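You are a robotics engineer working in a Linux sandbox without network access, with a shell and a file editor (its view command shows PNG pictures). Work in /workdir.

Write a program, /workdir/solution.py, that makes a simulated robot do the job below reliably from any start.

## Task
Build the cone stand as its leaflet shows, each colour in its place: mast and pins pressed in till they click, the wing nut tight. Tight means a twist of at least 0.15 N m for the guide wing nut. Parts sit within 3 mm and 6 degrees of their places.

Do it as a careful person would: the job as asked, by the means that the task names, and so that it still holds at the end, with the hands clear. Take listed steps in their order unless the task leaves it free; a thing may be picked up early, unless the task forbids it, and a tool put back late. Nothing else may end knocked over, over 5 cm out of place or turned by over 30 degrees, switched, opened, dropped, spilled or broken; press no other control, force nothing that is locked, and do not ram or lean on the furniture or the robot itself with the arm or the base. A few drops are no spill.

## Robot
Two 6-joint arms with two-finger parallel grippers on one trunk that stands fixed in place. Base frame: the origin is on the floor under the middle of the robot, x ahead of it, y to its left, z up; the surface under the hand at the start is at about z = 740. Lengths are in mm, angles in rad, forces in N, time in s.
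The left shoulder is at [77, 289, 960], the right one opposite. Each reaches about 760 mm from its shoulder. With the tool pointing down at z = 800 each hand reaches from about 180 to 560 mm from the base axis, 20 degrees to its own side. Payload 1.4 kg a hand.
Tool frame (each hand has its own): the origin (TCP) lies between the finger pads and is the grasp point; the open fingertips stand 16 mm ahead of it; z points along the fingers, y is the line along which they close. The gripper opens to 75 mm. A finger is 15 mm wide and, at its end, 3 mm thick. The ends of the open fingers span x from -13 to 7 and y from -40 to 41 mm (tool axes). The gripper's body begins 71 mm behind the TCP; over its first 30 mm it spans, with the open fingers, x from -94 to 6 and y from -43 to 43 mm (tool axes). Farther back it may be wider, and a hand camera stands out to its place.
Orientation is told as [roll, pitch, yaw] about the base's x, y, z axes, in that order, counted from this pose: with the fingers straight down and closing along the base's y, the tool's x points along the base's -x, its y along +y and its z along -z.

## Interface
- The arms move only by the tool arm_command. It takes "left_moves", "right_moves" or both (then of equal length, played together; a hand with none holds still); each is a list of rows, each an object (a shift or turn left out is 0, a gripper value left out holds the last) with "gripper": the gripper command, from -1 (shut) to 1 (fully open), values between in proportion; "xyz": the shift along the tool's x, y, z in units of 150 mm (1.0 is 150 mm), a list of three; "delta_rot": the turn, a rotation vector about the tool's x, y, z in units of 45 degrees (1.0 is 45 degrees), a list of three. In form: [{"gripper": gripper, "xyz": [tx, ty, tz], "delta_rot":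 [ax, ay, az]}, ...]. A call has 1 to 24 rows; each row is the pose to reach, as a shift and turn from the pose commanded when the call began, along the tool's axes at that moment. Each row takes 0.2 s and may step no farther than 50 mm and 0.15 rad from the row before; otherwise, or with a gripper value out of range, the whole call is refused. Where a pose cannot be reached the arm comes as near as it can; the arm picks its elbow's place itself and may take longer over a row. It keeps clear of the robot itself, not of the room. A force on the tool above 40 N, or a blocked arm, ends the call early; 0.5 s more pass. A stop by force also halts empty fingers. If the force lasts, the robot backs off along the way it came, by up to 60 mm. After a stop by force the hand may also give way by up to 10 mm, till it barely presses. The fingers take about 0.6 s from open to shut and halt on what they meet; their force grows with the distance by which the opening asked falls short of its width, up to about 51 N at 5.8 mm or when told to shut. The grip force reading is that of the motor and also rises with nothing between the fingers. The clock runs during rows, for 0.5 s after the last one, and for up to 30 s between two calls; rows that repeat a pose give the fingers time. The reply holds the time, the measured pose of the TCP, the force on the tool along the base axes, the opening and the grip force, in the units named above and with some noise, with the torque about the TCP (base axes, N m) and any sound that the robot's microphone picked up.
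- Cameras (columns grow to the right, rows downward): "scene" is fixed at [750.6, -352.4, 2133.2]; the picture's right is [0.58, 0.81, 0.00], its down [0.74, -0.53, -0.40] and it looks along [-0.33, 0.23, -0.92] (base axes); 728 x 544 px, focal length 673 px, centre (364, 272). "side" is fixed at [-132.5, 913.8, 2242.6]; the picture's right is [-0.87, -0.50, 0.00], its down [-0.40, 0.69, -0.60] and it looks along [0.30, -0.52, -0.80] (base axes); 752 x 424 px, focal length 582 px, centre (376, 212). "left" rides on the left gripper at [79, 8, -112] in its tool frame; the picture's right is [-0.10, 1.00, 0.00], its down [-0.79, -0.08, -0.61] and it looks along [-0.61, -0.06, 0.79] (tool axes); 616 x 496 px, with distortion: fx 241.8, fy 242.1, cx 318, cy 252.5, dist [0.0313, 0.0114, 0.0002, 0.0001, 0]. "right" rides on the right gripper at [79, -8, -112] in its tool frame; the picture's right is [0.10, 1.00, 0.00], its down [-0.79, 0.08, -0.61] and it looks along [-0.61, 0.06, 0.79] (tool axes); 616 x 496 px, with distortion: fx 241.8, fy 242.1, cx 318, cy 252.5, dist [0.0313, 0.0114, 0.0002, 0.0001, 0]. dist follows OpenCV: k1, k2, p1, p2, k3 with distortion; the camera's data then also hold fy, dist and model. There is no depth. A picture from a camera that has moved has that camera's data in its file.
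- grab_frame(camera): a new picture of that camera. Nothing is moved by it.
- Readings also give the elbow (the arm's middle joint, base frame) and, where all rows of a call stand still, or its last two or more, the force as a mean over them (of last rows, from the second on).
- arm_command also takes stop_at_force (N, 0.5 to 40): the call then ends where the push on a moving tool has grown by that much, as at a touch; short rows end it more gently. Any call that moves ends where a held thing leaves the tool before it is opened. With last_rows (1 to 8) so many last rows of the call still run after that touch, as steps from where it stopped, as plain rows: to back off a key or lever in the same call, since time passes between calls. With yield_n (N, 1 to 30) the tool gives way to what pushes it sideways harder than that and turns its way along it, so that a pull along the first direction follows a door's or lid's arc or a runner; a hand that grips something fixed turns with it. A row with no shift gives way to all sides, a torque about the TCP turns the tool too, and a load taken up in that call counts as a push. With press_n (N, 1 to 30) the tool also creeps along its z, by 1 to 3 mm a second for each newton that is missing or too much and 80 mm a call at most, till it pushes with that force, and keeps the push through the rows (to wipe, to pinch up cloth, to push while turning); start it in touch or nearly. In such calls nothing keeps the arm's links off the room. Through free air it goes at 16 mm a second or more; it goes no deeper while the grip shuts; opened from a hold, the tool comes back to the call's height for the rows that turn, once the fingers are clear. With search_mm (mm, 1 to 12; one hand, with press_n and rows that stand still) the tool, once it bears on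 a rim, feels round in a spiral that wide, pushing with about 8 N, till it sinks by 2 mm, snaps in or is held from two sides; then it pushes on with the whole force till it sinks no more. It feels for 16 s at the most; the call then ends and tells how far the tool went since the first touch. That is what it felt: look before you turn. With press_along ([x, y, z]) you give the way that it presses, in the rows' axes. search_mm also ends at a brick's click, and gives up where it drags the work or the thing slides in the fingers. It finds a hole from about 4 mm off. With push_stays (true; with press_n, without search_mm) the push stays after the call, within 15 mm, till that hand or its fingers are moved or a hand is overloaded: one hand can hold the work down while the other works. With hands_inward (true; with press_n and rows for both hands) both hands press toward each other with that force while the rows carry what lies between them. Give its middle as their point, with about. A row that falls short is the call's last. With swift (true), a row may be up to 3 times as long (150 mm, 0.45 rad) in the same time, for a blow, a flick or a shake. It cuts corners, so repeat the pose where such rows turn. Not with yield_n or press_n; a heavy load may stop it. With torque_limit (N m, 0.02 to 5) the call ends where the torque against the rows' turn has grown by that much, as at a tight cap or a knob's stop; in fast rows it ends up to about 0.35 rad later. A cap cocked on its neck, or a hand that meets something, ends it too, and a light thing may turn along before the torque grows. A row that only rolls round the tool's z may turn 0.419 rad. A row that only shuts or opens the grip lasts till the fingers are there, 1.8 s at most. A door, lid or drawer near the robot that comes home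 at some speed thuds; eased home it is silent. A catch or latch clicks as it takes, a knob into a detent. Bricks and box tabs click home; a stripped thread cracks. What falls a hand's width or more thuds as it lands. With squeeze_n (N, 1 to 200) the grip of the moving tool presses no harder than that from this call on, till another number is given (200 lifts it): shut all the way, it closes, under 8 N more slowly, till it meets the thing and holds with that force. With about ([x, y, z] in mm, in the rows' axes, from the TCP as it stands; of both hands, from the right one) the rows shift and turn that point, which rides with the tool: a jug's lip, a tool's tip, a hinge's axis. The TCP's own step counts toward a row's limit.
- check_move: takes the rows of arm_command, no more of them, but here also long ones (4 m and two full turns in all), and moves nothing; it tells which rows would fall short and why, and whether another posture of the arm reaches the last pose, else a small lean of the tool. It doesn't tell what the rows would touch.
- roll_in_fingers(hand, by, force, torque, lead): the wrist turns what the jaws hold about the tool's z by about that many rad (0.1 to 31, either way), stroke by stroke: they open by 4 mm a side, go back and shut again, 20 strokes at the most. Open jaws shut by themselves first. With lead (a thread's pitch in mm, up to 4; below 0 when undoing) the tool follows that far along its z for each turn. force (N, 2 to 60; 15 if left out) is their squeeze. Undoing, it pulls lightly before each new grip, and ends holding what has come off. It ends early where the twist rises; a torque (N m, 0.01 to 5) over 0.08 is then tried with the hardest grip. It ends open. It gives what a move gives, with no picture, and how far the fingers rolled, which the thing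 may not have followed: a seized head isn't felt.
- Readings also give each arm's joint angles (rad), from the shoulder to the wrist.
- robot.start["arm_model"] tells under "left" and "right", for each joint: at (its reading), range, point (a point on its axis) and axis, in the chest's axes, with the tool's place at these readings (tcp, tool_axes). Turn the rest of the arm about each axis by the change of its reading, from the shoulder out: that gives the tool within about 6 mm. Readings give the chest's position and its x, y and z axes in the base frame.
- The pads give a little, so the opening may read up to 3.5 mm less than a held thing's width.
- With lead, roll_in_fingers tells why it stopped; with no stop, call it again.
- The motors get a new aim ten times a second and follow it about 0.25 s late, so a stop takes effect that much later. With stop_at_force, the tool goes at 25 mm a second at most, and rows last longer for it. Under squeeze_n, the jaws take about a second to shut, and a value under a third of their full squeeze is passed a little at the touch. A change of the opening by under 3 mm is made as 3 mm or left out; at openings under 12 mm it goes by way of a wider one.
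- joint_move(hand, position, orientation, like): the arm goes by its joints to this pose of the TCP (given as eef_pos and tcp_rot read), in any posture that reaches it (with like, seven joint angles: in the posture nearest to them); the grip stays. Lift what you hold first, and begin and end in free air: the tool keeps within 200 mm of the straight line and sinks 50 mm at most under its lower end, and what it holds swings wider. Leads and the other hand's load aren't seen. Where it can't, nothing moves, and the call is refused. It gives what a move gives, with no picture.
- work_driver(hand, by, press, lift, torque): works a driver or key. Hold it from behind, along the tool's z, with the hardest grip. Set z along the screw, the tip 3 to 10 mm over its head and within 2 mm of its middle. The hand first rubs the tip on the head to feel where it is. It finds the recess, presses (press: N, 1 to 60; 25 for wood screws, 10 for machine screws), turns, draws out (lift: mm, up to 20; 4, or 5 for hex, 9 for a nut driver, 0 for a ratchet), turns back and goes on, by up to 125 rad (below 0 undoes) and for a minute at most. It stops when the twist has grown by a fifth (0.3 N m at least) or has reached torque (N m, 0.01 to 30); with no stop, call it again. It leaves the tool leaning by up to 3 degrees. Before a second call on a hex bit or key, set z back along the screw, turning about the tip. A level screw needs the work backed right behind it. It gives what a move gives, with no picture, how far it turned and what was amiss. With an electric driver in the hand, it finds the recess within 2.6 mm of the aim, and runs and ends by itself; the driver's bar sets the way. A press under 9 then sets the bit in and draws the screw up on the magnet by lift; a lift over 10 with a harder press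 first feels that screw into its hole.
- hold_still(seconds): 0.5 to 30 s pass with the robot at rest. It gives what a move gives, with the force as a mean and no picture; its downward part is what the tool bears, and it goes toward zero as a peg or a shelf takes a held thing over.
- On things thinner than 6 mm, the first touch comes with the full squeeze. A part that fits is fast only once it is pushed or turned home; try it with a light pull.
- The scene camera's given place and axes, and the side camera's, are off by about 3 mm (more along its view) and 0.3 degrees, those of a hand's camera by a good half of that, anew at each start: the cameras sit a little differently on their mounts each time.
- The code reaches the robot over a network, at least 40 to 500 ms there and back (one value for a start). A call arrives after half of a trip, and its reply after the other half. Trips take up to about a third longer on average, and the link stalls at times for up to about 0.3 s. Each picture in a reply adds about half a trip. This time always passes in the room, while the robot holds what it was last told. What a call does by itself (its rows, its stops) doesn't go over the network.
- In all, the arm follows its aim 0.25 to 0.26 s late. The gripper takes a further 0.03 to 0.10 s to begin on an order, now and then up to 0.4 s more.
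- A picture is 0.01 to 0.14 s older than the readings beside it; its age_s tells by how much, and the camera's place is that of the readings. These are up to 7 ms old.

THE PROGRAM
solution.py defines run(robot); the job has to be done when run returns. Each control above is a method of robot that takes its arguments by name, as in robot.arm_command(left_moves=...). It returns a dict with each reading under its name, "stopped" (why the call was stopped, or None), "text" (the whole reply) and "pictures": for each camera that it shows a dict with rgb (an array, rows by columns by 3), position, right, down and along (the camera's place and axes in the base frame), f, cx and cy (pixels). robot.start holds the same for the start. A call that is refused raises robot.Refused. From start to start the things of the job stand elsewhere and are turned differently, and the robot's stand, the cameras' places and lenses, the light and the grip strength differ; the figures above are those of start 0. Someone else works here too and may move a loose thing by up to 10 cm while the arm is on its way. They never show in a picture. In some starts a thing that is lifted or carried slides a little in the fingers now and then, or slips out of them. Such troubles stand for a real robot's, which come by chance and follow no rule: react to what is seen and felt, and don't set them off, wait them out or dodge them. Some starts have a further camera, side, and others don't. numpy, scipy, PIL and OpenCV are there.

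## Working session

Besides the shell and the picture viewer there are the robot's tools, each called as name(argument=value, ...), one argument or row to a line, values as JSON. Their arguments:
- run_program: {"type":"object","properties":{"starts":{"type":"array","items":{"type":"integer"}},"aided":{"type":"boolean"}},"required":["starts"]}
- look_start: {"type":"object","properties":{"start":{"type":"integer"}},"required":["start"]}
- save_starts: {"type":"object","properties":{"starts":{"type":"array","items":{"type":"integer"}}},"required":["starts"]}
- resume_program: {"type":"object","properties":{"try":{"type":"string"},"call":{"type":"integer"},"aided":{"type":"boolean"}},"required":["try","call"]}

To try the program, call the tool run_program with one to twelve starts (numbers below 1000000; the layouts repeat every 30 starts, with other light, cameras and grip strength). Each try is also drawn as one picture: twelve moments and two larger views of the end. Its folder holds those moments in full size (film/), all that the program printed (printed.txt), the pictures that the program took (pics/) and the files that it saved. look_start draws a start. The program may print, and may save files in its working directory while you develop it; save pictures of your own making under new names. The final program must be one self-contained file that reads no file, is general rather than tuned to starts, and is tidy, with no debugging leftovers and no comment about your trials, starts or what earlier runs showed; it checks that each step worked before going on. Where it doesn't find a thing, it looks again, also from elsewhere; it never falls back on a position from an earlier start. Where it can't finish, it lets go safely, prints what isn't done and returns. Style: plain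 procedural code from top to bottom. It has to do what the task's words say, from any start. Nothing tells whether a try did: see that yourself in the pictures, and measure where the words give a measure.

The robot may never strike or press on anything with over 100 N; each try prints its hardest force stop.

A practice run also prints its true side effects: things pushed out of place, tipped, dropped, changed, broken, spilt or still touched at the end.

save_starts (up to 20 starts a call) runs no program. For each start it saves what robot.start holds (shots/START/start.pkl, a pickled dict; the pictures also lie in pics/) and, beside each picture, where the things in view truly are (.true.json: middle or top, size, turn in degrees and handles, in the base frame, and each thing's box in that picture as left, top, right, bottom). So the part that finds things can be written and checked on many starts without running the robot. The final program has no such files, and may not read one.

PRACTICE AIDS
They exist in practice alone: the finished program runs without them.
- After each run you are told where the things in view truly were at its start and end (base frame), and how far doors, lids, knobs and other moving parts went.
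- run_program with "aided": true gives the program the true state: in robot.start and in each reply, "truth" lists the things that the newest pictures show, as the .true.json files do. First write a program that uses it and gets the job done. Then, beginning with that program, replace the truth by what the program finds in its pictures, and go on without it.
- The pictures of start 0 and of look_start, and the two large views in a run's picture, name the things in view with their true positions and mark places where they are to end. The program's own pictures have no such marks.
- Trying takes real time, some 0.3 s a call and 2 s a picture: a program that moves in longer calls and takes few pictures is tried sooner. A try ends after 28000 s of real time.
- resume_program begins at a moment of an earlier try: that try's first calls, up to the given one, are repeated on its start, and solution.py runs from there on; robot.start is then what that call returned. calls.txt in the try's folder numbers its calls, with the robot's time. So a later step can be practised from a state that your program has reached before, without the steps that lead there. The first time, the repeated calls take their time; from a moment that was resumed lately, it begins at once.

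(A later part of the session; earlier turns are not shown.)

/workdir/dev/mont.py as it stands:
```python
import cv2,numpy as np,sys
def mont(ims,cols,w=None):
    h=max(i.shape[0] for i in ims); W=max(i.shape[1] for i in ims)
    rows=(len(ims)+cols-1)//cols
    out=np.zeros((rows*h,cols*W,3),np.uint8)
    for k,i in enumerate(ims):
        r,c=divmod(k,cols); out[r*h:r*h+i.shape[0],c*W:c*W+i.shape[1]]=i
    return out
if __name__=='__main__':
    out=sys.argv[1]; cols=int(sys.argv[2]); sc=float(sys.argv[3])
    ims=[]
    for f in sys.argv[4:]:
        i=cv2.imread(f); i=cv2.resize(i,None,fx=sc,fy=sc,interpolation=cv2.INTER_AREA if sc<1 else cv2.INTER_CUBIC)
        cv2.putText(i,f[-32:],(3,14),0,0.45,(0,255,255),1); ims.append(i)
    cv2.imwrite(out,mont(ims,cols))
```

```bash
cd /workdir; cat dev/w.py dev/mk.py dev/rp.py dev/job.py dev/sub.py dev/crop.py; cat dev/par.sh
```

```text
# ================================================================ development wrapper
import pickle, io, zlib, base64, time, traceback, os
np.set_printoptions(precision=2, suppress=True, linewidth=200)
class _P(pickle.Pickler):
    def persistent_id(s, o):
        if o is Record: return 'Record'
        if o is world.robot: return 'robot'
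        if isinstance(o, Record):
            for k, m in MODELS.items():
                if o is m: return 'M' + k
    def reducer_override(s, o):
        return (Record, (), o.__dict__) if isinstance(o, Record) else NotImplemented
class _U(pickle.Unpickler):
    def persistent_load(s, i): return Record if i == 'Record' else s.robot if i == 'robot' else MODELS[i[1:]]
def dump_world():
    b = io.BytesIO(); _P(b).dump(world.__dict__); return zlib.compress(b.getvalue(), 1)
def load_world(data, robot):
    u = _U(io.BytesIO(zlib.decompress(data))); u.robot = robot; world.__dict__.clear(); world.__dict__.update(u.load())
DEV = Record(n=0, lines=[], tape=[], shots=True, truth=None, t0=time.process_time(), last=None, w0=time.time())
def log(*a): DEV.lines.append(f'[{DEV.n}] ' + ' '.join(str(x) for x in a))
def checkpoint(name=''):
    open(f'ck_{DEV.n:04d}.bin', 'wb').write(dump_world()); log('CHECKPOINT', name, 'cpu %.0f wall %.0f' % (time.process_time() - DEV.t0, time.time() - DEV.w0)); flush()
def flush():
    open('log.txt', 'w').write('\n'.join(DEV.lines) + '\n')
class Spy:
    def __init__(s, r): s.r, s.start, s.Refused = r, r.start, r.Refused
    def __getattr__(s, name):
        def call(**k):
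            DEV.n += 1
            if DEV.n > getattr(DEV, 'cap', 1150): raise RuntimeError('call cap')
            try: rep = getattr(s.r, name)(**k)
            except s.Refused as e:
                log('REFUSED', name, e); DEV.tape.append((name, k, str(e))); raise
            DEV.truth = rep.get('truth', DEV.truth)
            DEV.tape.append((name, k, {a: ({c: {**p, 'rgb': cv2.imencode('.png', p['rgb'], [cv2.IMWRITE_PNG_COMPRESSION, 1])[1]} for c, p in v.items()} if a == 'pictures' else v) for a, v in rep.items()}))
            if name != 'grab_frame' and 'left_eef_pos' in rep:
                DEV.last = rep
                for h in SIDE:
                    if h + '_moves' in k or k.get('hand') == h:
                        extra = [l for l in rep['text'].split('\n') if not l.startswith(('left', 'right', 'chest', 't:'))]
                        log('   ', h[0], len(k.get(h + '_moves', ())), {a: (np.round(v, 2).tolist() if a != 'hand' else v) for a, v in k.items() if not a.endswith('_moves')} or '', 't', rep['t'], rep[h + '_eef_pos'], 'F', rep[h + '_ft_force'], 'M', rep[h + '_moment'], 'w', rep[h + '_width'], rep[h + '_finger_force'], *extra)
            return rep
        return call
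_fit = fit
def fit(pictures, things=None, trial=False):
    v = _fit(pictures, things, trial)
    for p in pictures:
        if DEV.shots and not trial: cv2.imwrite(f'o{DEV.n:04d}_{p.name}.jpg', drawn(p, 1.5), [cv2.IMWRITE_JPEG_QUALITY, 85])
        if not getattr(DEV, 'keep', 0): p.sights = []
    if trial: return v
    log('  fit', '+'.join(p.name for p in pictures), ' '.join(f'{t.kind[:4]}:{q:.2f}/{a:.0f}' for t, (q, a) in v.items() if t.kind != 'finger' and (q < 0.55 or things is not None or t is getattr(world, 'work', None))))
    return v
def dev_main(robot, body, saved=None):
    spy = Spy(robot)
    try:
        if saved:
            DEV.n = saved[0]; load_world(base64.b64decode(saved[1]), spy)
        body(spy)
    except Exception:
        tb = traceback.format_exc(); print(tb[-700:]); log(tb)
    try: checkpoint('end')
    except Exception: flush()
    pickle.dump((robot.start, saved, DEV.tape), open('tape.pkl', 'wb'))
def list_things():
    for t in world.things: log(t.kind, None if t.local is None else show(pose(t)), sig(t, world.base) if t.local is not None else '')
"""mk.py experiment.py [checkpoint.bin] -> solution.py"""
import sys,glob,base64,re
src=''.join(open(f).read() for f in sorted(glob.glob('/workdir/src/[a-z]_*.py')))
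src=src.replace('\ndef run(robot)','\ndef real_run(robot)')
out=src+'\n\n'+open('/workdir/dev/draw.py').read()+open('/workdir/dev/w.py').read()+'\n'+open(sys.argv[1]).read()
saved=None
if len(sys.argv)>2: saved=(int(re.search(r'ck_(\d+)',sys.argv[2]).group(1)),base64.b64encode(open(sys.argv[2],'rb').read()).decode())
out+=f'\nSAVED={saved!r}\n'+"def run(robot): dev_main(robot, body, SAVED) if robot.start['t']>1 or 'gather' not in globals() else dev_main(robot, gather)\n"
open('/workdir/solution.py','w').write(out); compile(out,'s','exec')
"""offline: load sources + wrapper; ck(path) restores a checkpoint; Tape replays a run"""
import sys,glob,os,pickle
g=sys.modules['__main__'].__dict__
for f in sorted(glob.glob('/workdir/src/[a-z]_*.py'))+['/workdir/dev/draw.py','/workdir/dev/w.py']:
    exec(compile(open(f).read(),f,'exec'),g)
exec('''
class Refused(Exception): pass
class Done(BaseException): pass
def untape(rep):
    if isinstance(rep,str): raise Refused(rep)
    return {**rep,'pictures':{c:{**p,'rgb':cv2.imdecode(p['rgb'],1)} for c,p in rep.get('pictures',{}).items()}}
class Tape:
    Refused=Refused
    def __init__(s,run,at=None):
        s.start,s.saved,s.tape=pickle.load(open(run+'/tape.pkl','rb')); s.first=s.saved[0] if s.saved else 0; s.i=0 if at is None else at-s.first
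    def reply(s,n): return untape(s.tape[n-1-s.first][2])
    def picture(s,n):
        (name,data),=s.reply(n)['pictures'].items(); return develop(name,data)
    def __getattr__(s,name):
        def call(**k):
            if s.i>=len(s.tape) or s.tape[s.i][0]!=name: print('tape ends/diverges at',s.i+s.first+1,name); raise Done
            s.i+=1; return untape(s.tape[s.i-1][2])
        return call
def ck(path):
    run=os.path.dirname(path); n=int(path[-8:-4]); t=Tape(run,n); DEV.n=n; load_world(open(path,'rb').read(),Spy(t)); os.makedirs('/tmp/rp',exist_ok=True); os.chdir('/tmp/rp'); return t
def out(): print('\\n'.join(l[:230] for l in DEV.lines)); DEV.lines.clear()
''',g)
_do,_set_up,_survey=do,set_up,survey
def do(*s):
    DEV.k+=1
    if DEV.k<=len(world.done): return world.done[DEV.k-1]
    log('STEP',s[1]); r=_do(*s); world.done.append(r); checkpoint('done '+s[1]); return r
def set_up(robot):
    if not hasattr(world,'base'): _set_up(robot)
def survey():
    if not hasattr(world,'done'): _survey(); world.done=[]; checkpoint('survey')
def body(robot):
    DEV.k=0; DEV.cap=1500; real_run(robot)
def sub(p,*pairs):
    p='/workdir/src/'+[f for f in __import__('os').listdir('/workdir/src') if f.startswith(p)][0] if len(p)==1 else p
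    s=open(p).read()
    for a,b in zip(pairs[::2],pairs[1::2]):
        assert s.count(a)==1,(p,a,s.count(a)); s=s.replace(a,b)
    open(p,'w').write(s)
"""crop.py run out cols size scale n[:x,y,z] ... : raw pictures of these calls, cropped round a base-frame point (default: the TCP), upright"""
import sys,pickle,cv2,numpy as np
sys.path.insert(0,'/workdir/dev'); from mont import mont
run,out,cols,size,sc=sys.argv[1],sys.argv[2],int(sys.argv[3]),int(sys.argv[4]),float(sys.argv[5])
start,saved,tape=pickle.load(open(run+'/tape.pkl','rb')); first=saved[0] if saved else 0; ims=[]; P=None
for a in sys.argv[6:]:
    n,*p=a.split(':'); n=int(n)
    if p: P=np.array(p[0].split(','),float) if p[0] else None
    while tape[n-1-first][0]!='grab_frame': n+=1
    (name,d),=tape[n-1-first][2]['pictures'].items(); im=cv2.imdecode(d['rgb'],1)[...,::-1]
    if P is None: c=(d['cx'],d['cy']+5)
    else:
        v=np.array([d['right'],d['down'],d['along']])@(P-d['position']); c=(d['cx']+d['f']*v[0]/v[2],d['cy']+d['f']*v[1]/v[2])
    im=cv2.getRectSubPix(np.ascontiguousarray(im),(size,size),(float(c[0]),float(c[1])))
    if d['down'][2]>0: im=im[::-1,::-1]
    im=cv2.resize(im,None,fx=sc,fy=sc,interpolation=cv2.INTER_CUBIC); cv2.putText(im,f'{n} {name}',(3,14),0,0.5,(0,255,255),1); ims.append(im)
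cv2.imwrite(out,mont(ims,cols))
#!/bin/bash
# par.sh script file... : two at a time
s=$1; shift; export OMP_NUM_THREADS=1; printf '%s\n' "$@" | xargs -P2 -n1 python3 $s 2>&1 | cut -c1-600
```

```bash
cd /workdir; grep -n -E "CONFIRM guide|CONFIRM washer|guid:" runs/036_start62/log.txt | tail -40 | cut -c1-200; sed -n '1,254p' src/b_shapes.py | grep -n -i -A14 "guide\b" | head -60
```

```text
10:[4]   fit scene guid:0.90/171
148:[89]   fit right base:0.90/133 boar:0.90/21 rack:0.76/293 guid:0.87/260 dish:0.90/4 dish:0.86/89 dish:0.86/88 gold:0.72/112
1182:[643]   fit right rack:0.48/378 guid:0.78/332
1185:[645]   fit right rack:0.44/320 guid:0.76/261
1194:[650]   fit right guid:0.80/185
1197:[652]   fit right guid:0.81/187
1205:[655]   fit right guid:0.80/188
1229:[667]   fit right guid:0.72/334
1230:[667] CONFIRM guide 0.72/334 0.69 [ 0.2 -0.   0.9] [ 0.5 -4.5 -1.7] [0.51 0.27 0.47 0.14 0.25 0.33]
1233:[668]   fit scene guid:0.87/89
1285:[696] CONFIRM washer 0.73/31 -0.37 [-0.2 -0.7 -1.6] [-1.7  1.5  0.4] [0.7  0.4  0.58 1.39 1.57 1.75]
1346:[737]   fit right base:0.77/95 boar:0.88/171 rack:0.62/134 mast:0.77/35 guid:0.81/248 dish:0.89/28 dish:0.86/31 dish:0.87/25 gold:0.77/103 blue:0.82/104 whit:0.67/78 pin:0.51/3 pin:0.77/6 pad:0.7
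1456:[803]   fit right mast:0.83/73 guid:0.76/298 gold:0.71/130 wash:0.91/9
1475:[815]   fit right mast:0.43/80 guid:0.72/264 gold:0.73/194 blue:0.49/68 wash:0.85/8
1495:[828]   fit right mast:0.47/80 guid:0.65/286 gold:0.71/193 blue:0.43/64 wash:0.84/8
1510:[838]   fit right mast:0.53/81 guid:0.68/276 gold:0.71/194 blue:0.44/68 wash:0.88/9
1527:[849]   fit right mast:0.77/81 guid:0.80/267 gold:0.72/193 blue:0.43/68 wash:0.88/9
1540:[858]   fit right mast:0.77/81 guid:0.79/266 gold:0.73/193 blue:0.47/67 wash:0.89/9
1557:[869]   fit right mast:0.49/76 guid:0.69/301 gold:0.73/194 blue:0.46/48 wash:0.86/9
1576:[881]   fit right mast:0.78/81 guid:0.79/268 gold:0.72/194 blue:0.46/66 wash:0.89/10
1597:[894]   fit right base:0.78/7 mast:0.77/86 guid:0.80/230 gold:0.72/192 blue:0.47/89 wash:0.83/11
1627:[912]   fit right mast:0.79/78 guid:0.76/296 gold:0.72/195 blue:0.46/56 wash:0.88/11
1666:[935]   fit right mast:0.77/84 guid:0.69/262 gold:0.74/192 blue:0.41/76 wash:0.86/12
1694:[952]   fit right mast:0.80/80 guid:0.46/283 gold:0.73/194 blue:0.43/60 wash:0.90/12
1717:[966]   fit right mast:0.80/81 guid:0.35/268 gold:0.72/193 blue:0.47/68 wash:0.86/12
1799:[1010]   fit right guid:0.35/294 nut:0.77/118
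1802:[1012]   fit right mast:0.73/36 guid:0.36/318 gold:0.69/8 wash:0.84/9
205:    'guide': model(box((-82, -68), (-108, 108), (0, 8), 'cream'), box((-68, -10), (-6, 6), (0, 8), 'cream', hidden=(1, 3)),
206-                   box((-10, 10), (-10, 10), (0, 12), 'cream'), square_hole(3.65, 12), square_hole(3.65, 0, -1),
207-                   *[moved(shift(-75, y), round_hole(4.7, 8)) for y in PIN_PLACES]),
208-    'washer': model(cone(0, 9, 2, 9, 'brass', bore=3, rims=(1,)), round_hole(3, 2), repeats=0),
209-    'nut': model(cone(0, 7.1, 8.2, 7.1, 'chrome', bore=3.1), round_hole(3.1, 0, -1), round_hole(3.1, 8.2),
210-                 *[moved(turn(Z, a), prism(WING, -2.25, 2.25, 'chrome', hidden=(5,))) for a in (0, np.pi)],
211-                 halo(23, 15, 0), moved(shift(z=10) @ LYING, halo(24, 17, 0)), repeats=2,
212-                 layings=[[UPRIGHT], [LYING, TIPPED]],
213-                 rests=(LYING, UPRIGHT, TIPPED, UPSIDE_DOWN, *LYING @ turn(Z, np.array([-16, -8, 8, 16]) * DEG))),
214-    'finger': finger(),
215-    'trunk': model(bulk(box((-80, 160), (-427, 427), (795, 856), 'black')), bulk(box((-90, -5), (-42, 42), (850, 1900), 'black'))),
216-    'neighbours': model(bulk(box((20, 900), (12, 400), (0, 295), 'paper'))),
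217-}
218-
219-
```

```bash
cd /workdir; cat src/c_vision.py | head -420
```

```text
# ---------------------------------------------------------------- the filter: arms, cameras and things

ARM_GUESS = np.array([[0, 0, 0, 0, 0, 0], [0, 0.1, 0.05, 0.4, 0.7, 0], [0.15, 0.06, 0.04, 0.03, 0.08, 0.04], [0] * 6]) * DEG
ARM_DOUBT = np.array([[0.8, 1, 1, 2, 2, 2], [0.001, 0.1, 0.15, 0.3, 0.5, 0.3], [0.06] * 6, [0.05, 0.05, 0.06, 0.08, 0.08, 0.08]]) * DEG
PLAY = ARM_GUESS[2]


def doubt(along, about):
    """Six standard deviations from mm and degrees."""
    return np.r_[np.broadcast_to(along, 3), np.broadcast_to(about, 3) * DEG]


def reserve(sigmas):
    count = len(world.cov)
    world.cov = np.pad(world.cov, (0, len(sigmas)))
    world.cov[count:, count:] = np.diag(np.square(sigmas))
    return slice(count, count + len(sigmas))


def add_frame(local, sigmas, parent=None, **fields):
    frame = Record(local=local, parent=parent, slot=reserve(sigmas), **fields)
    world.frames.append(frame)
    return frame


def add_thing(kind, local=None, sigmas=np.zeros(6), parent=None):
    """Something with a shape. It has no pose till it is found."""
    thing = add_frame(local, sigmas, parent, kind=kind, model=MODELS[kind], built=False, last_seen=None, perch=None, misses=0, caught=False)
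    world.things.append(thing)
    return thing


def known(*kinds):
    return [thing for thing in world.things if thing.local is not None and (thing.kind in kinds or not kinds)]


def put(thing, local, sigmas, parent=None):
    """Forgets what was known of the thing's pose and starts anew."""
    thing.local, thing.parent = local, parent
    world.cov[thing.slot], world.cov[:, thing.slot] = 0, 0
    loosen(thing, sigmas)


def loosen(thing, sigmas, about=np.eye(4)):
    """Adds doubt to the thing's pose, in the axes of a frame that sits at about in it."""
    spread = carry_over(inverse(about)) * sigmas
    world.cov[thing.slot, thing.slot] += spread @ spread.T


def error_terms(arm, q):
    """What each row of an arm's errors is multiplied by: offset, sag, play, the rest."""
    return np.stack([1 + 0 * q, weight_torques(arm.hand, q), -arm.slack + 0 * q, 1 + 0 * q], -2)


def true_joints(arm, q):
    return q + np.sum(error_terms(arm, q) * arm.errors, -2)


def readings_for(arm, joints):
    """What the joints read when they truly stand at these angles."""
    q = 2 * joints - true_joints(arm, joints)
    return q + joints - true_joints(arm, q)


def true_links(arm, joints):
    return links(arm.hand, joints, arm.shoulder.local)


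def joints_at(arm, T):
    """The true joint angles that put the tool at T."""
    return solve_joints(arm.hand, inverse(arm.shoulder.local) @ T @ inverse(arm.tool.local))


def pose(frame):
    if frame is None:
        return np.eye(4)
    if frame in world.arms.values():
        return true_links(frame, true_joints(frame, frame.q))[6]
    return pose(frame.parent) @ frame.local


def sway(frame):
    """How the frame moves, in its own axes, with each unknown of the filter."""
    if frame is None:
        return np.zeros((6, len(world.cov)))
    if frame in world.arms.values():
        local = inverse(frame.shoulder.local) @ pose(frame)
        out = carry_over(local) @ sway(frame.shoulder)
        J = np.kron(np.eye(2), local[:3, :3].T) @ jacobian(frame.hand, true_joints(frame, frame.q))
        out[:, frame.slot] = np.hstack([J * term for term in error_terms(frame, frame.q)])
        return out
    out = carry_over(frame.local) @ sway(frame.parent)
    out[:, frame.slot] += np.eye(6)
    return out


def correct(change):
    for arm in world.arms.values():
        arm.errors = arm.errors + change[arm.slot].reshape(4, 6)
    for frame in world.frames:
        if frame.local is not None:
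            frame.local = frame.local @ step_pose(change[frame.slot])


def tie(thing, rows):
    """Makes the error of the thing's pose the one that these rows give."""
    world.cov[thing.slot] = rows @ world.cov
    world.cov[:, thing.slot] = world.cov @ rows.T


def attach(thing, parent, alike=np.eye(4)):
    """From now on the thing moves with that parent. Its own axes may be turned by a turn that leaves it alike."""
    local = inverse(pose(parent)) @ pose(thing) @ alike
    tie(thing, carry_over(alike) @ sway(thing) - carry_over(local) @ sway(parent))
    thing.local, thing.parent = local, parent


def assume(thing, other, local, sigmas, about=np.eye(4)):
    """Takes in that the thing sits at local in the other frame, as far as these doubts go in the axes at about."""
    now = inverse(pose(other)) @ pose(thing)
    rows = carry_over(about) @ (sway(thing) - carry_over(now) @ sway(other))
    gain = world.cov @ rows.T @ np.linalg.inv(rows @ world.cov @ rows.T + np.diag(np.square(sigmas)))
    correct(gain @ pose_step(inverse(now @ about) @ local @ about))
    world.cov -= gain @ rows @ world.cov
    world.cov = (world.cov + world.cov.T) / 2


def put_seen(thing, T, sigmas, camera):
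    """Like put, for a thing that this camera saw lying on the table: it shares the camera's error."""
    ray = T[:3, 3] - pose(camera)[:3, 3]
    level = np.diag([1.0, 1, 1, 0, 0, 1])
    level[:3, Z] -= ray / ray[Z]
    to_base = np.kron(np.eye(2), T[:3, :3])
    thing.local, thing.parent = T, None
    tie(thing, to_base.T @ level @ to_base @ carry_over(inverse(pose(camera)) @ T) @ sway(camera))
    loosen(thing, sigmas)


def note_joints(arm, q):
    """Takes in a reading of the joints. What is known of the arm's lesser errors fades as it moves."""
    moved_by = q - arm.q
    arm.slack = np.clip(arm.slack + moved_by / PLAY, -1, 1)
    kept = np.exp(-np.linalg.norm(moved_by) / 0.6 - np.minimum(abs(moved_by) / (0.5 * DEG), 1) * 0.1)
    rest = slice(arm.slot.stop - 6, arm.slot.stop)
    arm.errors[3] *= kept
    world.cov[rest] *= kept[:, None]
    world.cov[:, rest] *= kept
    world.cov[rest, rest] += np.diag((1 - kept ** 2) * ARM_DOUBT[3] ** 2)
    arm.q, arm.lead = q, arm.lead - moved_by


def note(reply):
    """Takes in the readings of a reply."""
    for hand, arm in world.arms.items():
        T = shift(*np.subtract(reply[hand + '_eef_pos'], SHOULDER[hand]))
        T[:3, :3] = Rotation.from_euler('xyz', reply[hand + '_tcp_rot']).as_matrix() @ turn(Y, np.pi)[:3, :3]
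        q = solve_joints(hand, T)
        note_joints(arm, np.delete(reply[hand + '_joint angles'], 2) if np.isnan(q).any() else q)
        arm.opening = float(reply[hand + '_width'])
        arm.grip_force = float(reply[hand + '_finger_force'])
        arm.force = np.array(reply[hand + '_ft_force'], float)
        arm.moment = np.array(reply[hand + '_moment'], float)
        for side, tip in zip((1, -1), arm.fingers):
            tip.local = shift(y=side * arm.opening / 2) @ np.diag([1.0, side, 1, 1])
    return reply


def given_pose(data):
    u, _, v = np.linalg.svd(np.array([data['right'], data['down'], data['along']]).T)
    T = shift(*data['position'])
    T[:3, :3] = u @ v
    return T


def set_up(robot):
    world.__dict__.update(robot=robot, cov=np.zeros((0, 0)), frames=[], things=[], arms={}, cameras={},
                          random=np.random.default_rng(0), variety=0.0, clicks=0)
    for hand in SIDE:
        arm = Record(hand=hand, q=np.delete(robot.start[hand + '_joint angles'], 2), slack=np.zeros(6),
                     lead=np.zeros(6), errors=ARM_GUESS.copy(), slot=reserve(ARM_DOUBT.ravel()), load=None,
                     grip_point=np.zeros(3))
        arm.shoulder = add_frame(shift(*SHOULDER[hand]), doubt(6.0, 0.7))
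        arm.tool = add_frame(np.eye(4), doubt(2.5, 0.8), arm)
        arm.fingers = [Record(model=MODELS['finger'], kind='finger') for _ in range(2)]
        world.arms[hand] = arm
    note(robot.start)
    for name, data in robot.start['pictures'].items():
        if name in SIDE:
            arm = world.arms[name]
            mount = inverse(true_links(arm, arm.q)[6]) @ given_pose(data)
            world.cameras[name] = add_frame(mount, doubt(1.2, 0.15), arm.tool, gain=None, mount=mount)
        else:
            world.cameras[name] = add_frame(given_pose(data), doubt(3.0, 0.25), gain=None)
    add_thing('trunk', np.eye(4))


# ---------------------------------------------------------------- pictures

TABLE_RGB = np.array([92.0, 108.0, 133.0])
COLOURS = {  # mean and spread of log(red / green), log(blue / green) and log brightness
    'table': ((-0.15, 0.2, 4.68), (0.03, 0.04, 0.35)),
    'base': ((-0.065, -0.02, 4.8), (0.03, 0.04, 0.45)),
    'wood': ((0.16, -0.28, 4.7), (0.045, 0.08, 0.4)),
    'cream': ((-0.01, -0.08, 5.2), (0.03, 0.045, 0.35)),
    'paper': ((-0.02, 0.02, 5.1), (0.03, 0.04, 0.4)),
    'red': ((1.0, 0.09, 4.33), (0.25, 0.12, 0.5)),
    'green': ((-0.6, -0.32, 4.5), (0.17, 0.1, 0.5)),
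    'gold': ((0.25, -0.72, 4.45), (0.08, 0.2, 0.5)),
    'blue': ((-0.27, 0.53, 4.15), (0.1, 0.11, 0.5)),
    'white': ((-0.04, 0.03, 4.9), (0.03, 0.035, 0.45)),
    'black': ((-0.04, 0.08, 3.8), (0.06, 0.09, 0.3)),
    'brass': ((0.22, -0.7, 4.3), (0.08, 0.18, 0.7)),
}


def project(picture, points):
    """Pixels of points given in the camera's frame."""
    lens = picture.lens
    flat = points[..., :2] / np.maximum(points[..., 2:], 1)
    square = np.minimum(np.sum(flat * flat, -1, keepdims=True), 4)
    return flat * (1 + lens.k[0] * square + lens.k[1] * square ** 2) * lens.f + lens.centre


def read_at(image, pixels):
    columns = np.clip(pixels[..., 0] + 0.5, 0, image.shape[1] - 1).astype(int)
    return image[np.clip(pixels[..., 1] + 0.5, 0, image.shape[0] - 1).astype(int), columns]


def in_sight(picture, points, pixels):
    """Inside the picture and not behind the robot."""
    return (points[..., Z] > 25) & (points[..., Z] < read_at(picture.depth, pixels))


def hidden_by(thing, eyes, points, shrink):
    """Which lines of sight pass through the thing."""
    T = inverse(pose(thing))
    eyes, rays = apply(T, eyes + 0 * points), (points - eyes) @ T[:3, :3].T
    shape = thing.model
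    nearest = np.clip(np.sum(rays * (shape.middle - eyes), 1) / np.sum(rays * rays, 1), 0, 1)
    close = np.linalg.norm(eyes + rays * nearest[:, None] - shape.middle, axis=1) < shape.radius
    toward = rays[close] @ shape.planes[:, :3].T
    meets = (shape.planes[:, 3] - shrink - eyes[close] @ shape.planes[:, :3].T) / np.where(abs(toward) < 1e-9, 1e-9, toward)
    enters = np.maximum.reduceat(np.where(toward < 0, meets, 0), shape.firsts, 1)
    leaves = np.minimum.reduceat(np.where(toward > -1e-9, meets, 1), shape.firsts, 1)
    close[close] = (np.maximum(enters, 0) < np.minimum(leaves, 1)).any(1)
    return close


def robot_balls(arm):
    frames = true_links(arm, true_joints(arm, arm.q))
    balls = hand_balls(arm.hand, arm.opening)
    centres, radii = arm_balls(frames)
    return np.vstack([apply(pose(arm.tool), balls[:, :3]), centres]), np.r_[balls[:, 3], radii]


def robot_depth(picture):
    """For each pixel, the depth from which on the robot hides things. The border counts as hidden."""
    depth = np.full(picture.rgb.shape[:2], np.inf, np.float32)
    centres, radii = (np.concatenate(part) for part in zip(*map(robot_balls, world.arms.values())))
    centres = apply(inverse(picture.pose), centres)
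    for i in np.argsort(-centres[:, Z]):
        x, y, z = centres[i]
        if z > radii[i] + 12 and np.hypot(x, y) < 1.7 * z + radii[i]:
            size = (radii[i] + 1.0) * picture.lens.f[0] * np.linalg.norm(centres[i]) / z ** 2 + 1
            cv2.circle(depth, [int(v) for v in project(picture, centres[i]).round()], int(size + 0.5), z - radii[i], -1)
    depth[:4], depth[-4:], depth[:, :4], depth[:, -4:] = 0, 0, 0, 0
    return depth


def tints(rgb):
    logs = np.log(rgb + 8)
    return np.stack([logs[..., 0] - logs[..., 1], logs[..., 2] - logs[..., 1], logs.mean(-1)], -1)


def balance(picture):
    """Gains that give the table top, the commonest colour on the table's plane, its usual look."""
    camera = picture.camera
    tables = known('table')
    x, y = np.meshgrid(np.linspace(-1, 1, 36), np.linspace(-1, 1, 36))
    grid = np.c_[x.ravel(), y.ravel(), 0 * x.ravel()]
    spots = apply(pose(tables[0]), grid * (400, 410, 0) + (415, -425, 0)) if tables else grid * (320, 380, 0) + (540, -30, TABLE)
    seen = apply(inverse(picture.pose), spots)
    pixels = project(picture, seen)
    free = in_sight(picture, seen, pixels)
    for thing in known():
        free[free] = ~hidden_by(thing, picture.pose[:3, 3], spots[free] + (0, 0, 1), -6 * (thing.kind != 'table'))
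    if free.sum() < 30:
        return camera.gain if camera.gain is not None else np.ones(3)
    colours = read_at(cv2.blur(picture.rgb, (3, 3)), pixels[free])
    scaled = tints(colours) / (0.035, 0.045, 0.35)
    alike = max(cKDTree(scaled).query_ball_point(scaled[::3], 1), key=len)
    camera.gain = TABLE_RGB / np.maximum(np.median(colours[alike], 0), 5)
    return camera.gain


def develop(name, data):
    lens = Record(f=np.array([data['f'], data.get('fy', data['f'])]), centre=np.array([data['cx'], data['cy']]),
                  k=data.get('dist', (0, 0)))
    camera = world.cameras[name]
    if name in SIDE:
        q = solve_joints(name, inverse(shift(*SHOULDER[name])) @ given_pose(data) @ inverse(camera.mount))
        if abs(q - world.arms[name].q).max() > 0.8 * DEG:
            note_joints(world.arms[name], q)
    picture = Record(name=name, camera=camera, lens=lens, pose=pose(camera), rgb=data['rgb'].astype(np.float32), maps={})
    picture.depth = robot_depth(picture)
    picture.rgb *= balance(picture).astype(np.float32)
    picture.tints = tints(cv2.GaussianBlur(picture.rgb, (0, 0), 0.6))
    return picture


def photograph(*names):
    return [develop(name, world.robot.grab_frame(camera=name)['pictures'][name]) for name in names]


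def oddness(picture):
    """Bare metal has no colour of its own: it is what stands out from the floor round it."""
    half = int(np.clip(30 * picture.lens.f[0] / (picture.pose[Z, 3] - TABLE), 5, 45))
    floor = tints(cv2.medianBlur(np.clip(picture.rgb, 0, 255).astype(np.uint8), 2 * half + 1).astype(np.float32))
    change = (picture.tints - floor) / np.float32((0.07, 0.09, 0.25))
    contrast = np.sum(np.square(change), -1)
    shaded = np.maximum(likeness(picture, 'wood'), 0.8 * likeness(picture, 'table')) * np.clip(2 - change[..., 2], 0.4, 1)
    coloured = np.max([likeness(picture, 'red'), likeness(picture, 'green'), 0.8 * shaded], 0)
    return contrast ** 2 / (1 + contrast ** 2) * (1 - coloured)


def likeness(picture, colour, blur=0):
    """For each pixel, from 0 to 1, how well it has that colour."""
    if (colour, blur) not in picture.maps:
        if blur:
            alike = cv2.GaussianBlur(likeness(picture, colour), (0, 0), blur)
        elif colour.startswith('not '):
            alike = 1 - likeness(picture, colour[4:])
        elif colour == 'chrome':
            alike = likeness(picture, 'steel')
        elif colour == 'steel':
            alike = oddness(picture)
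        else:
            mean, spread = np.array(COLOURS[colour], np.float32)
            alike = 1 / (1 + (np.sum(np.square((picture.tints - mean) / spread), -1) / 6) ** 3)
        picture.maps[colour, blur] = alike
    return picture.maps[colour, blur]


def grain(picture, blur=0):
    """Edges as vectors of twice their angle, of length 1 on a clear edge."""
    if blur not in picture.maps:
        if blur:
            picture.maps[blur] = cv2.GaussianBlur(grain(picture), (0, 0), blur) * np.float32(np.hypot(1, 0.9 * blur))
        else:
            gx, gy = (cv2.Scharr(picture.rgb, -1, dx, 1 - dx) / 32 for dx in (1, 0))
            peak = cv2.dilate(np.sum(gx * gx + gy * gy, -1), np.ones((3, 3))) + 60
            picture.maps[blur] = np.dstack([np.sum(gx * gx - gy * gy, -1), np.sum(2 * gx * gy, -1)]) / peak[..., None]
    return picture.maps[blur]


def outline(shape, eye, stride=1):
    """Edge samples (point, step) for one or many places of the eye, and which of them face it."""
    edges = shape.edges[::stride]
    sight = unit(eye[..., None, :] - edges[:, :3])
    samples = [np.broadcast_to(edges[:, :6] * (1, 1, 1, stride, stride, stride), eye.shape[:-1] + (len(edges), 6))]
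    facing = [np.maximum(np.sum(sight * edges[:, 6:9], -1), np.sum(sight * edges[:, 9:], -1)) > 0.12]
    for z0, r0, z1, r1 in shape.cones:
        count = int(np.clip((z1 - z0) / 1.5 / stride, 2, 40))
        u = (np.arange(count) + 0.5) / count
        cosine = (r0 + (r1 - r0) * (eye[..., Z] - z0) / (z1 - z0)) / np.maximum(np.hypot(eye[..., X], eye[..., Y]), 1e-6)
        for side in (1, -1):
            angle = np.arctan2(eye[..., Y], eye[..., X]) + side * np.arccos(np.clip(cosine, -1, 1))
            out = np.stack([np.cos(angle), np.sin(angle), 0 * angle], -1)[..., None, :]
            foot, rise = r0 * out + (0, 0, z0), (r1 - r0) * out + (0, 0, z1 - z0)
            samples.append(np.concatenate([foot + u[:, None] * rise, rise / count + 0 * u[:, None]], -1))
            facing.append(np.repeat((abs(cosine) < 0.98)[..., None], count, -1))
    return np.concatenate(samples, -2), np.concatenate(facing, -1)


def in_lots(function, poses):
    """Keeps the arrays small."""
    return np.concatenate([function(lot) for lot in np.array_split(poses, 1 + len(poses) // 300)])


def colour_match(picture, shape, poses, blur=0, most=60):
    """For each pose, from -1 to 1, whether the shape's faces have their colours. Chrome that mirrors the floor looks like it."""
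    views = inverse(picture.pose) @ poses
    eyes = inverse(views)[:, None, :3, 3]
    total, weight = 0, 1e-6
    for colour, spots in shape.paint.items():
        spots = spots[::1 + len(spots) // most]
        sight = unit(eyes - spots[:, :3])
        facing = np.sum(sight * spots[:, 3:], -1)
        rising = np.sum((2 * facing[..., None] * spots[:, 3:] - sight) * poses[:, None, Z, :3], -1)
        facing = np.clip(facing, 0, 0.6) * (np.clip(0.5 + 3 * rising, -0.3, 1) if colour == 'chrome' else 1)
        points = apply(views, spots[:, :3])
        pixels = project(picture, points)
        counts = facing * in_sight(picture, points, pixels) * ~read_at(picture.taken, pixels)
        total = total + np.sum(counts * (2 * read_at(likeness(picture, colour, blur), pixels) - 1), 1)
        weight = weight + abs(facing).sum(1)
    return total / weight


def edge_match(picture, shape, poses, blur=0):
    """For each pose, up to 1, whether the shape's edges are there."""
    views = inverse(picture.pose) @ poses
    samples, facing = outline(shape, inverse(views)[:, :3, 3], 1 + len(shape.edges) // 160)
    points = apply(views, samples[..., :3])
    pixels = project(picture, points)
    along = project(picture, apply(views, samples[..., :3] + samples[..., 3:])) - pixels
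    length = np.linalg.norm(along, axis=-1) + 1e-6
    edge = read_at(grain(picture, blur), pixels)
    agrees = (edge[..., 0] * (along[..., 1] ** 2 - along[..., 0] ** 2) - 2 * edge[..., 1] * along[..., 0] * along[..., 1])
    weight = facing * np.sqrt(length)
    counts = weight * in_sight(picture, points, pixels) * ~read_at(picture.taken, pixels)
    return np.sum(counts * np.clip(agrees / length ** 2, -0.3, 1), 1) / (weight.sum(1) + 1e-6)


def mark_taken(picture, things):
    """Marks the pixels that these things account for. A deck stays free but for its edges."""
    taken = np.zeros(picture.depth.shape, np.uint8)
    for thing in things:
        view = inverse(picture.pose) @ pose(thing)
```

```bash
cd /workdir; cat src/c_vision.py | tail -n +421; cat dev/draw.py
```

```text
        if thing.model.deck:
            samples, facing = outline(thing.model, inverse(view)[:3, 3])
            ends = apply(view, samples[facing, None, :3] + samples[facing, None, 3:] * np.array([[-0.5], [0.5]]))
            cv2.polylines(taken, project(picture, ends[ends[:, 0, Z] > 20]).round().astype(np.int32), False, 1, 2)
        for _, corners in thing.model.solids[bool(thing.model.deck):]:
            points = apply(view, corners + 8 * (thing.kind in ROUGH) * np.sign(corners - corners.mean(0)))
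            if points[:, Z].min() > 20:
                hull = cv2.convexHull(project(picture, points).round().astype(np.int32))
                cv2.fillConvexPoly(taken, hull, 1)
                cv2.polylines(taken, [hull], True, 1, 2)
    picture.taken = taken > 0


def blur_for(picture, place, spread):
    """The blur that suits a search with this spread in mm."""
    pixels = spread * picture.lens.f[0] / np.linalg.norm(place - picture.pose[:3, 3])
    return (0, 1, 2, 4, 8)[np.searchsorted((1.2, 2.5, 5, 10), pixels)]


def match(pictures, shape, poses, spread=0.0):
    scores = 0
    for picture in pictures:
        blur = blur_for(picture, poses[0, :3, 3], spread)
        scores += in_lots(lambda lot: 0.5 * colour_match(picture, shape, lot, blur // 2) + edge_match(picture, shape, lot, blur), poses)
    return scores / len(pictures)


def climb(score, spread, rounds=6, count=120):
    """The step, drawn ever more narrowly from this spread (a matrix), that scores best."""
    best = np.zeros(len(spread))
    for scale in np.geomspace(1, 0.06, rounds):
        steps = best + scale * world.random.normal(size=(count, spread.shape[1])) @ spread.T
        steps[0] = best
        scores = score(steps, scale)
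        order = np.argsort(-scores)
        best = steps[order[:1 if scale < 0.07 else 4]].mean(0)
    return best, scores[order[0]]


def root(cov):
    values, vectors = np.linalg.eigh(cov)
    return vectors * np.sqrt(np.maximum(values, 0))


def nudge(rows, step):
    """Corrects the filter's values, not its doubts, so that these rows make that step."""
    correct(world.cov @ rows.T @ np.linalg.lstsq(rows @ world.cov @ rows.T, step, rcond=1e-12)[0])


def aim_roughly(picture):
    """Finds the pose of a camera that may be off by many pixels."""
    rows = sway(picture.camera)
    spread = root(rows @ world.cov @ rows.T)
    angle = np.linalg.norm(spread[3:5]) + np.linalg.norm(spread[:2]) / 400
    if angle * picture.lens.f[0] < 5:
        return
    mark_taken(picture, ())
    marks = [(thing, inverse(picture.pose) @ pose(thing)) for thing in known()
             if thing.kind not in ('table', 'pin', 'washer', 'nut') and thing.model.paint]

    def score(steps, scale):
        cameras = picture.pose @ inverse(step_pose(steps))
        return sum(match([picture], thing.model, cameras @ view, 0.6 * scale * angle * np.linalg.norm(view[:3, 3]))
                   for thing, view in marks)

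    nudge(rows, climb(score, spread, rounds=7, count=200)[0])
    picture.pose = pose(picture.camera)


def home_in(thing, pictures, sigmas, about=np.eye(4)):
    """If the thing matches the pictures clearly better close by, moves it there and loosens its pose. Returns the best match."""
    start = pose(thing) @ about
    for picture in pictures:
        mark_taken(picture, ())
    reach = np.linalg.norm(sigmas[:3]) + 0.5 * np.linalg.norm(sigmas[3:]) * thing.model.radius

    def score(steps, scale):
        return (match(pictures, thing.model, start @ step_pose(steps) @ inverse(about), 0.4 * reach * scale)
                - 0.004 * np.sum(np.square(steps / (sigmas + 1e-9)), 1))

    step, best = climb(score, np.diag(sigmas), rounds=8)
    gain = best - score(np.zeros((1, 6)), 0.06)[0]
    log('  home', thing.kind, '%.2f gain %.2f' % (best, gain), step / doubt(1, 1))
    if gain > 0.08:
        thing.local = thing.local @ about @ step_pose(step) @ inverse(about)
        loosen(thing, 0.6 * sigmas, about)
    return best


def edge_peaks(picture, pixels, normals, reach):
    """Offsets and strengths of the three clearest edges along each normal."""
    steps = np.arange(-2 * reach - 4, 2 * reach + 5) * 0.5
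    profile = 0
    for aside in (-1, 0, 1):
        at = (pixels[:, None] + steps[:, None] * normals[:, None] + aside * normals[:, None, ::-1] * (-1, 1)).astype(np.float32)
        profile = profile + cv2.remap(picture.rgb, at[..., 0], at[..., 1], cv2.INTER_CUBIC, borderMode=cv2.BORDER_REPLICATE) / 3
    taps = np.arange(-3, 4) * 0.5
    kernel = taps * np.exp(-taps ** 2 / 0.845)
    slope = np.linalg.norm(cv2.filter2D(profile, -1, (kernel / (kernel @ taps))[None].astype(np.float32)), axis=2)[:, 3:-3]
    before, here, after = slope[:, :-2], slope[:, 1:-1], slope[:, 2:]
    peaks = np.where((here > before) & (here >= after), here, 0)
    offsets = steps[4:-4] + 0.25 * (before - after) / np.minimum(before - 2 * here + after, -1e-6)
    order = np.argsort(-peaks, 1)[:, :3]
    return np.take_along_axis(offsets, order, 1), np.take_along_axis(peaks, order, 1)


def trace(sight):
    """Pixels, normals and weights of a sight's samples, and how they move with the thing's pose."""
    view = sight.view @ step_pose(sight.step)
    points = sight.samples[:, :3]
    seen = apply(view, points)
    pixels = project(sight.picture, seen)
    along = project(sight.picture, apply(view, points + sight.samples[:, 3:])) - pixels
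    normals = unit(along[:, ::-1] * (1, -1))
    moves = np.stack([np.sum((project(sight.picture, seen + 0.01 * axis) - pixels) * normals, 1) / 0.01
                      for axis in view[:3, :3].T], 1)
    sight.pixels, sight.normals, sight.weights = pixels, normals, np.minimum(np.linalg.norm(along, axis=1) / 2, 1)
    sight.moves = np.hstack([moves, np.cross(points, moves)])


def sights_of(picture, things):
    """The edges that the picture should show, thing by thing."""
    eye = picture.pose[:3, 3]
    marks = [(thing, pose(thing), sway(thing), np.eye(4)) for thing in things]
    arm = world.arms.get(picture.name)
    if arm and not arm.load and arm.opening > 20:
        marks += [(tip, pose(arm.tool), sway(arm.tool), tip.local) for tip in arm.fingers]
    sights = []
    for thing, T, rows, inner in marks:
        view = inverse(picture.pose) @ T
        samples, facing = outline(thing.model, inverse(view @ inner)[:3, 3])
        samples = np.hstack([apply(inner, samples[:, :3]), samples[:, 3:] @ inner[:3, :3].T])
        if thing.kind != 'finger':
            seen = apply(view, samples[:, :3])
            facing &= in_sight(picture, seen, project(picture, seen)) & (abs(apply(T, samples[:, :3])[:, Z] - TABLE + 14) > 15.3)
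        if facing.sum() >= 8:
            sights.append(Record(picture=picture, thing=thing, view=view, samples=samples[facing], step=np.zeros(6),
                                 rows=rows - carry_over(view) @ sway(picture.camera), points=apply(T, samples[facing, :3])))
    if not sights:
        return []
    points = np.vstack([sight.points for sight in sights])
    covered = np.any([hidden_by(thing, eye, points, 0.4) for thing in known()], 0)
    for sight, lost in zip(sights, np.split(covered, np.cumsum([len(sight.points) for sight in sights]))):
        sight.samples = sight.samples[~lost]
    return [sight for sight in sights if len(sight.samples) >= 8]


def sight_floor(sight):
    """The doubt that stays however many samples agree, since light and blur shift whole edges."""
    centre = sight.samples[:, :3].mean(0)
    ray = centre - inverse(sight.view)[:3, 3]
    distance = np.linalg.norm(ray)
    spread = sight.pixels - sight.pixels.mean(0)
    size, width = np.sqrt(np.mean(spread ** 2)) + 1, np.mean(abs(np.sum(spread * sight.normals, 1))) + 1
    axes = shift(*centre)
    axes[:3, :3] = np.linalg.svd(ray[None])[2][::-1].T
    axes[:3, X] *= np.linalg.det(axes[:3, :3])
    across = distance / sight.picture.lens.f[0]
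    floor = carry_over(inverse(axes)) * 0.2 * np.array([across, across, distance / width, 2 / size, 2 / size, 0.7 / size])
    return floor @ floor.T


def fit(pictures, things=None, trial=False):
    """Fits the filter to pictures of one moment, unless it is a trial. Returns for each thing how well and how much it was seen."""
    things = known() if things is None else things
    sights = [sight for picture in pictures for sight in sights_of(picture, [t for t in things if t.kind not in ROUGH])]
    if not sights:
        return {}
    rows = np.vstack([sight.rows for sight in sights])
    prior = rows @ world.cov @ rows.T
    for i, sight in enumerate(sights):
        sight.block = slice(6 * i, 6 * i + 6)
        trace(sight)
        prior[sight.block, sight.block] += sight_floor(sight)
        sight.spread = np.sqrt(np.sum(sight.moves @ prior[sight.block, sight.block] * sight.moves, 1)).clip(0.5, 5)
        sight.trusted = True
    scales = [scale for scale in (1, 0.6, 0.35, 0.2) if scale * max(sight.spread.max() for sight in sights) > 0.8] + [0, 0]
    for last, scale in enumerate(scales, 1 - len(scales)):
        for sight in sights:
            trace(sight)
            sight.kernel = np.maximum(scale * sight.spread, 0.55)[:, None]
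            offsets, strengths = edge_peaks(sight.picture, sight.pixels, sight.normals, int(2 * sight.kernel.max() + 1.5))
            sight.offsets = offsets + (sight.moves @ sight.step)[:, None]
            sight.merits = np.clip((strengths - 3) / 10, 0, 1) * strengths / np.maximum(strengths[:, :1], 1e-6)
        for _ in range(3):
            certainty, pull = np.zeros(prior.shape), np.zeros(len(prior))
            for sight in sights:
                odds = sight.merits * np.exp(-0.5 * ((sight.offsets - (sight.moves @ sight.step)[:, None]) / sight.kernel) ** 2)
                odds /= odds.sum(1, keepdims=True) + 0.1
                sight.quality = odds.sum(1) @ sight.weights / (sight.weights.sum() + 1e-6)
                sight.trusted &= last < 0 or sight.quality > 0.33
                weights = sight.trusted * 0.3 * sight.weights / sight.kernel[:, 0] ** 2
                certainty[sight.block, sight.block] = sight.moves.T @ (sight.moves * (weights * odds.sum(1))[:, None])
                pull[sight.block] = sight.moves.T @ (weights * np.sum(odds * sight.offsets, 1))
            system = np.eye(len(prior)) + certainty @ prior
            lever = np.linalg.solve(system, pull)
            for sight in sights:
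                sight.step = prior[sight.block] @ lever
    if not trial:
        gain = world.cov @ rows.T
        correct(gain @ lever)
        world.cov -= gain @ np.linalg.solve(system, certainty) @ gain.T
        world.cov = (world.cov + world.cov.T) / 2
    verdicts = {}
    for picture in pictures:
        picture.pose, picture.sights = pose(picture.camera), [sight for sight in sights if sight.picture is picture]
    for sight in sights:
        good, amount = verdicts.get(sight.thing, (0, 0))
        verdicts[sight.thing] = (good + sight.quality * sight.weights.sum(), amount + sight.weights.sum())
    return {thing: (good / (amount + 1e-6), amount) for thing, (good, amount) in verdicts.items()}


ROUGH = ('table', 'leaflet', 'neighbours', 'trunk')


# ---------------------------------------------------------------- searching

def floor_under(points, without=None):
    """The height of the table, or of the deck that lies on it, under these points."""
    height = np.full(points.shape[:-1], TABLE)
    for thing in known():
        if thing.model.deck and thing is not without:
            half_x, half_y, top = thing.model.deck
            local = apply(inverse(pose(thing)), points)
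            height = np.where((abs(local[..., X]) < half_x) & (abs(local[..., Y]) < half_y), TABLE + top, height)
    return height


def laid_down(thing, poses):
    """The poses, raised or lowered till the thing touches what is under it."""
    skin = apply(poses, thing.model.skin)
    floor = TABLE if thing.model.deck or thing.kind in ROUGH else floor_under(skin, thing)
    return shift(z=np.max(floor - skin[..., Z], -1) - 30 * (thing.kind == 'table')) @ poses


def on_table(points, beyond=0.0):
    local = apply(inverse(pose(known('table')[0])), points)
    return (abs(local[..., X] - 415) < 407 + beyond) & (abs(local[..., Y] + 437) < 429 + beyond)


def search(thing, pictures, centre, radius, rests=None, yaws=None, seeds=6):
    """Looks for the thing lying about. Returns guesses (score, pose, doubts), the best one first."""
    shape = thing.model
    centred = shift(*-shape.middle)
    pitch = float(np.clip(shape.radius / 9, 3, 12)) if thing.kind not in ('mast', 'guide', 'rack', 'pin') else 5.0
    x, y = np.meshgrid(*[np.arange(-r, r + 1, pitch) for r in np.broadcast_to(radius, 2)])
    places = np.c_[x.ravel(), y.ravel(), 0 * x.ravel()] + (*centre[:2], 0)
    fixture = shape.deck or thing.kind in ROUGH
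    places = places if fixture else places[on_table(places, 15 * (pictures[-1].name != 'scene'))]
    places[:, Z] = TABLE if fixture else floor_under(places, thing)
    for picture in pictures:
        mark_taken(picture, [other for other in known() if other is not thing and other.kind not in ('table', 'neighbours')
                             and not (other.kind == 'rack' and thing.kind in ('mast', 'guide'))])
    found = []
    for rest in (shape.rests if rests is None else rests) if len(places) else ():
        period = 2 * np.pi / (1 if abs(rest[Z, Z]) < 0.999 else shape.repeats or 1e9)
        turns = np.arange(0, period, np.clip(1.3 * pitch / shape.radius, 3 * DEG, 20 * DEG)) if yaws is None else yaws
        lying = shift(z=-apply(rest @ centred, shape.skin)[:, Z].min() - 30 * (thing.kind == 'table')) @ rest @ centred
        height = (lying @ np.r_[shape.middle, 1])[Z]
        fits = 0
        for picture in pictures:
            points = apply(inverse(picture.pose), places + (0, 0, height))
            pixels = project(picture, points)
            size = int(np.clip(0.3 * shape.radius * picture.lens.f[0] / np.abs(points[:, Z]).mean(), 2, 12))
            hints = cv2.dilate(likeness(picture, next(iter(shape.paint)), 1) * ~picture.taken, np.ones((size, size)))
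            fits = fits + read_at(hints, pixels) * in_sight(picture, points, pixels)
        likely = places if fixture else places[fits > 0.4 * fits.max()]
        likely = likely[world.random.permutation(len(likely))[:6000]]
        for yaw in turns if len(likely) else ():
            poses = shift(*likely.T) @ turn(Z, yaw) @ lying
            scores = in_lots(lambda lot: sum(colour_match(picture, shape, lot, blur_for(picture, likely[0], pitch / 2), 24)
                                             for picture in pictures), poses)
            poses = poses[np.argsort(-scores)[:30 + 1500 // len(turns)]]
            scores = match(pictures, shape, poses, pitch / 2)
            found += [(scores[i], poses[i].copy(), rest, height) for i in np.argsort(-scores)[:3 + 40 // len(turns)]]
    chosen = []
    for _, T, rest, height in sorted(found, key=lambda entry: -entry[0]):
        if len(chosen) < seeds and all(mismatch(shape, T, other) > 0.35 * min(shape.radius, 60) for other, _, _ in chosen):
            chosen.append((T, rest, height))
    return sorted((settle_guess(thing, pictures, *guess, pitch) for guess in chosen), key=lambda entry: -entry[0])


def mismatch(shape, A, B):
    """How far apart two poses of a shape are."""
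    return np.linalg.norm(apply(A, shape.skin[::5]) - apply(B, shape.skin[::5]), axis=1).mean()


def settle_guess(thing, pictures, T, rest, height, pitch):
    """Refines a guess. A thing may lean where it lies at the edge of a deck."""
    shape = thing.model
    middle = shift(*apply(T, shape.middle[None])[0])
    around = floor_under(apply(T, shape.skin[None] + 4 * round_about(4)[:, None]), thing)
    leans = np.ptp(around) > 0 and not shape.deck and thing.kind not in ('mast', *ROUGH)
    spread = doubt((0.7 * pitch, 0.7 * pitch, 0), (10 * leans, 10 * leans, np.clip(50 * pitch / shape.radius, 2, 12)))

    def poses(steps):
        return laid_down(thing, middle @ step_pose(steps) @ inverse(middle) @ T)

    def score(steps, scale):
        tried = poses(steps)
        centres = apply(tried, shape.middle[None])[:, 0]
        propped = np.maximum(centres[:, Z] - height - floor_under(centres, thing), 0) * leans
        unusual = 0.1 * (rest is not shape.rests[0] and thing.kind != 'nut')
        return match(pictures, shape, tried, 0.7 * pitch * scale) - unusual - 0.005 * propped - 0.08 * np.hypot(steps[:, 3], steps[:, 4])

    step, best = climb(score, np.diag(spread), rounds=12 if leans else 6)
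    tilted = np.hypot(step[3], step[4]) > 5 * DEG
    step[3:5] *= tilted
    T = poses(step[None])[0]
    lean = 6 if tilted else 3 if leans or thing.kind == 'nut' else 0.15
    sigmas = doubt((2, 2, 0.1 + lean / 4), (lean, lean, np.clip(150 / shape.radius, 1, 6)))
    return best, T, np.concatenate([np.sqrt(T[:3, :3].T ** 2 @ half ** 2) for half in (sigmas[:3], sigmas[3:])])
def drawn(picture,scale=2,things=None,crop=None,labels=True):
    im=np.clip(picture.rgb[...,::-1],0,255).astype(np.uint8)
    im=cv2.resize(im,None,fx=scale,fy=scale,interpolation=cv2.INTER_CUBIC)
    picture.pose_now=picture.pose
    for sight in sights_of(picture,known() if things is None else things):
        px=project(picture,apply(sight.view,sight.samples[:,:3]))
        px=(px+0.5)*scale-0.5
        for p in px: cv2.circle(im,(int(p[0]*16),int(p[1]*16)),8 if scale<3 else 12,(0,255,255) if sight.thing.kind!='finger' else (255,0,255),-1,cv2.LINE_AA,4)
        if labels: cv2.putText(im,sight.thing.kind,(int(px[:,0].mean()),int(px[:,1].min())-3),0,0.4,(0,255,0),1)
    for t in known('table','leaflet'):
        v=inverse(picture.pose)@pose(t); p=apply(v,t.model.edges[:,:3]); p=p[p[:,2]>30]
        for p in (project(picture,p)+0.5)*scale-0.5: cv2.circle(im,(int(p[0]),int(p[1])),1,(255,255,0),-1)
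    return im
def rpy(T): return np.round(Rotation.from_matrix(T[:3,:3]).as_euler('xyz')/DEG,1)
def show(T): return f'{np.round(T[:3,3],1)} {rpy(T)}'
def sig(frame,rel=None):
    rows=sway(frame)
    if rel is not None: rows=rows-carry_over(inverse(pose(rel))@pose(frame))@sway(rel)
    s=np.sqrt(np.maximum(np.diag(rows@world.cov@rows.T),0)); return np.round(np.r_[s[:3],s[3:]/DEG],2)
```

```bash
cd /workdir; python3 - <<'E'
import sys; sys.path.insert(0,'dev')
from mont import mont
import cv2,glob
fs=['runs/036_start62/o0803_right.jpg','runs/036_start62/o0935_right.jpg','runs/036_start62/o0966_right.jpg','runs/036_start62/o1012_right.jpg']
cv2.imwrite('/tmp/m.png',mont([cv2.imread(f) for f in fs],2))
E
```

```text
(no output)
```

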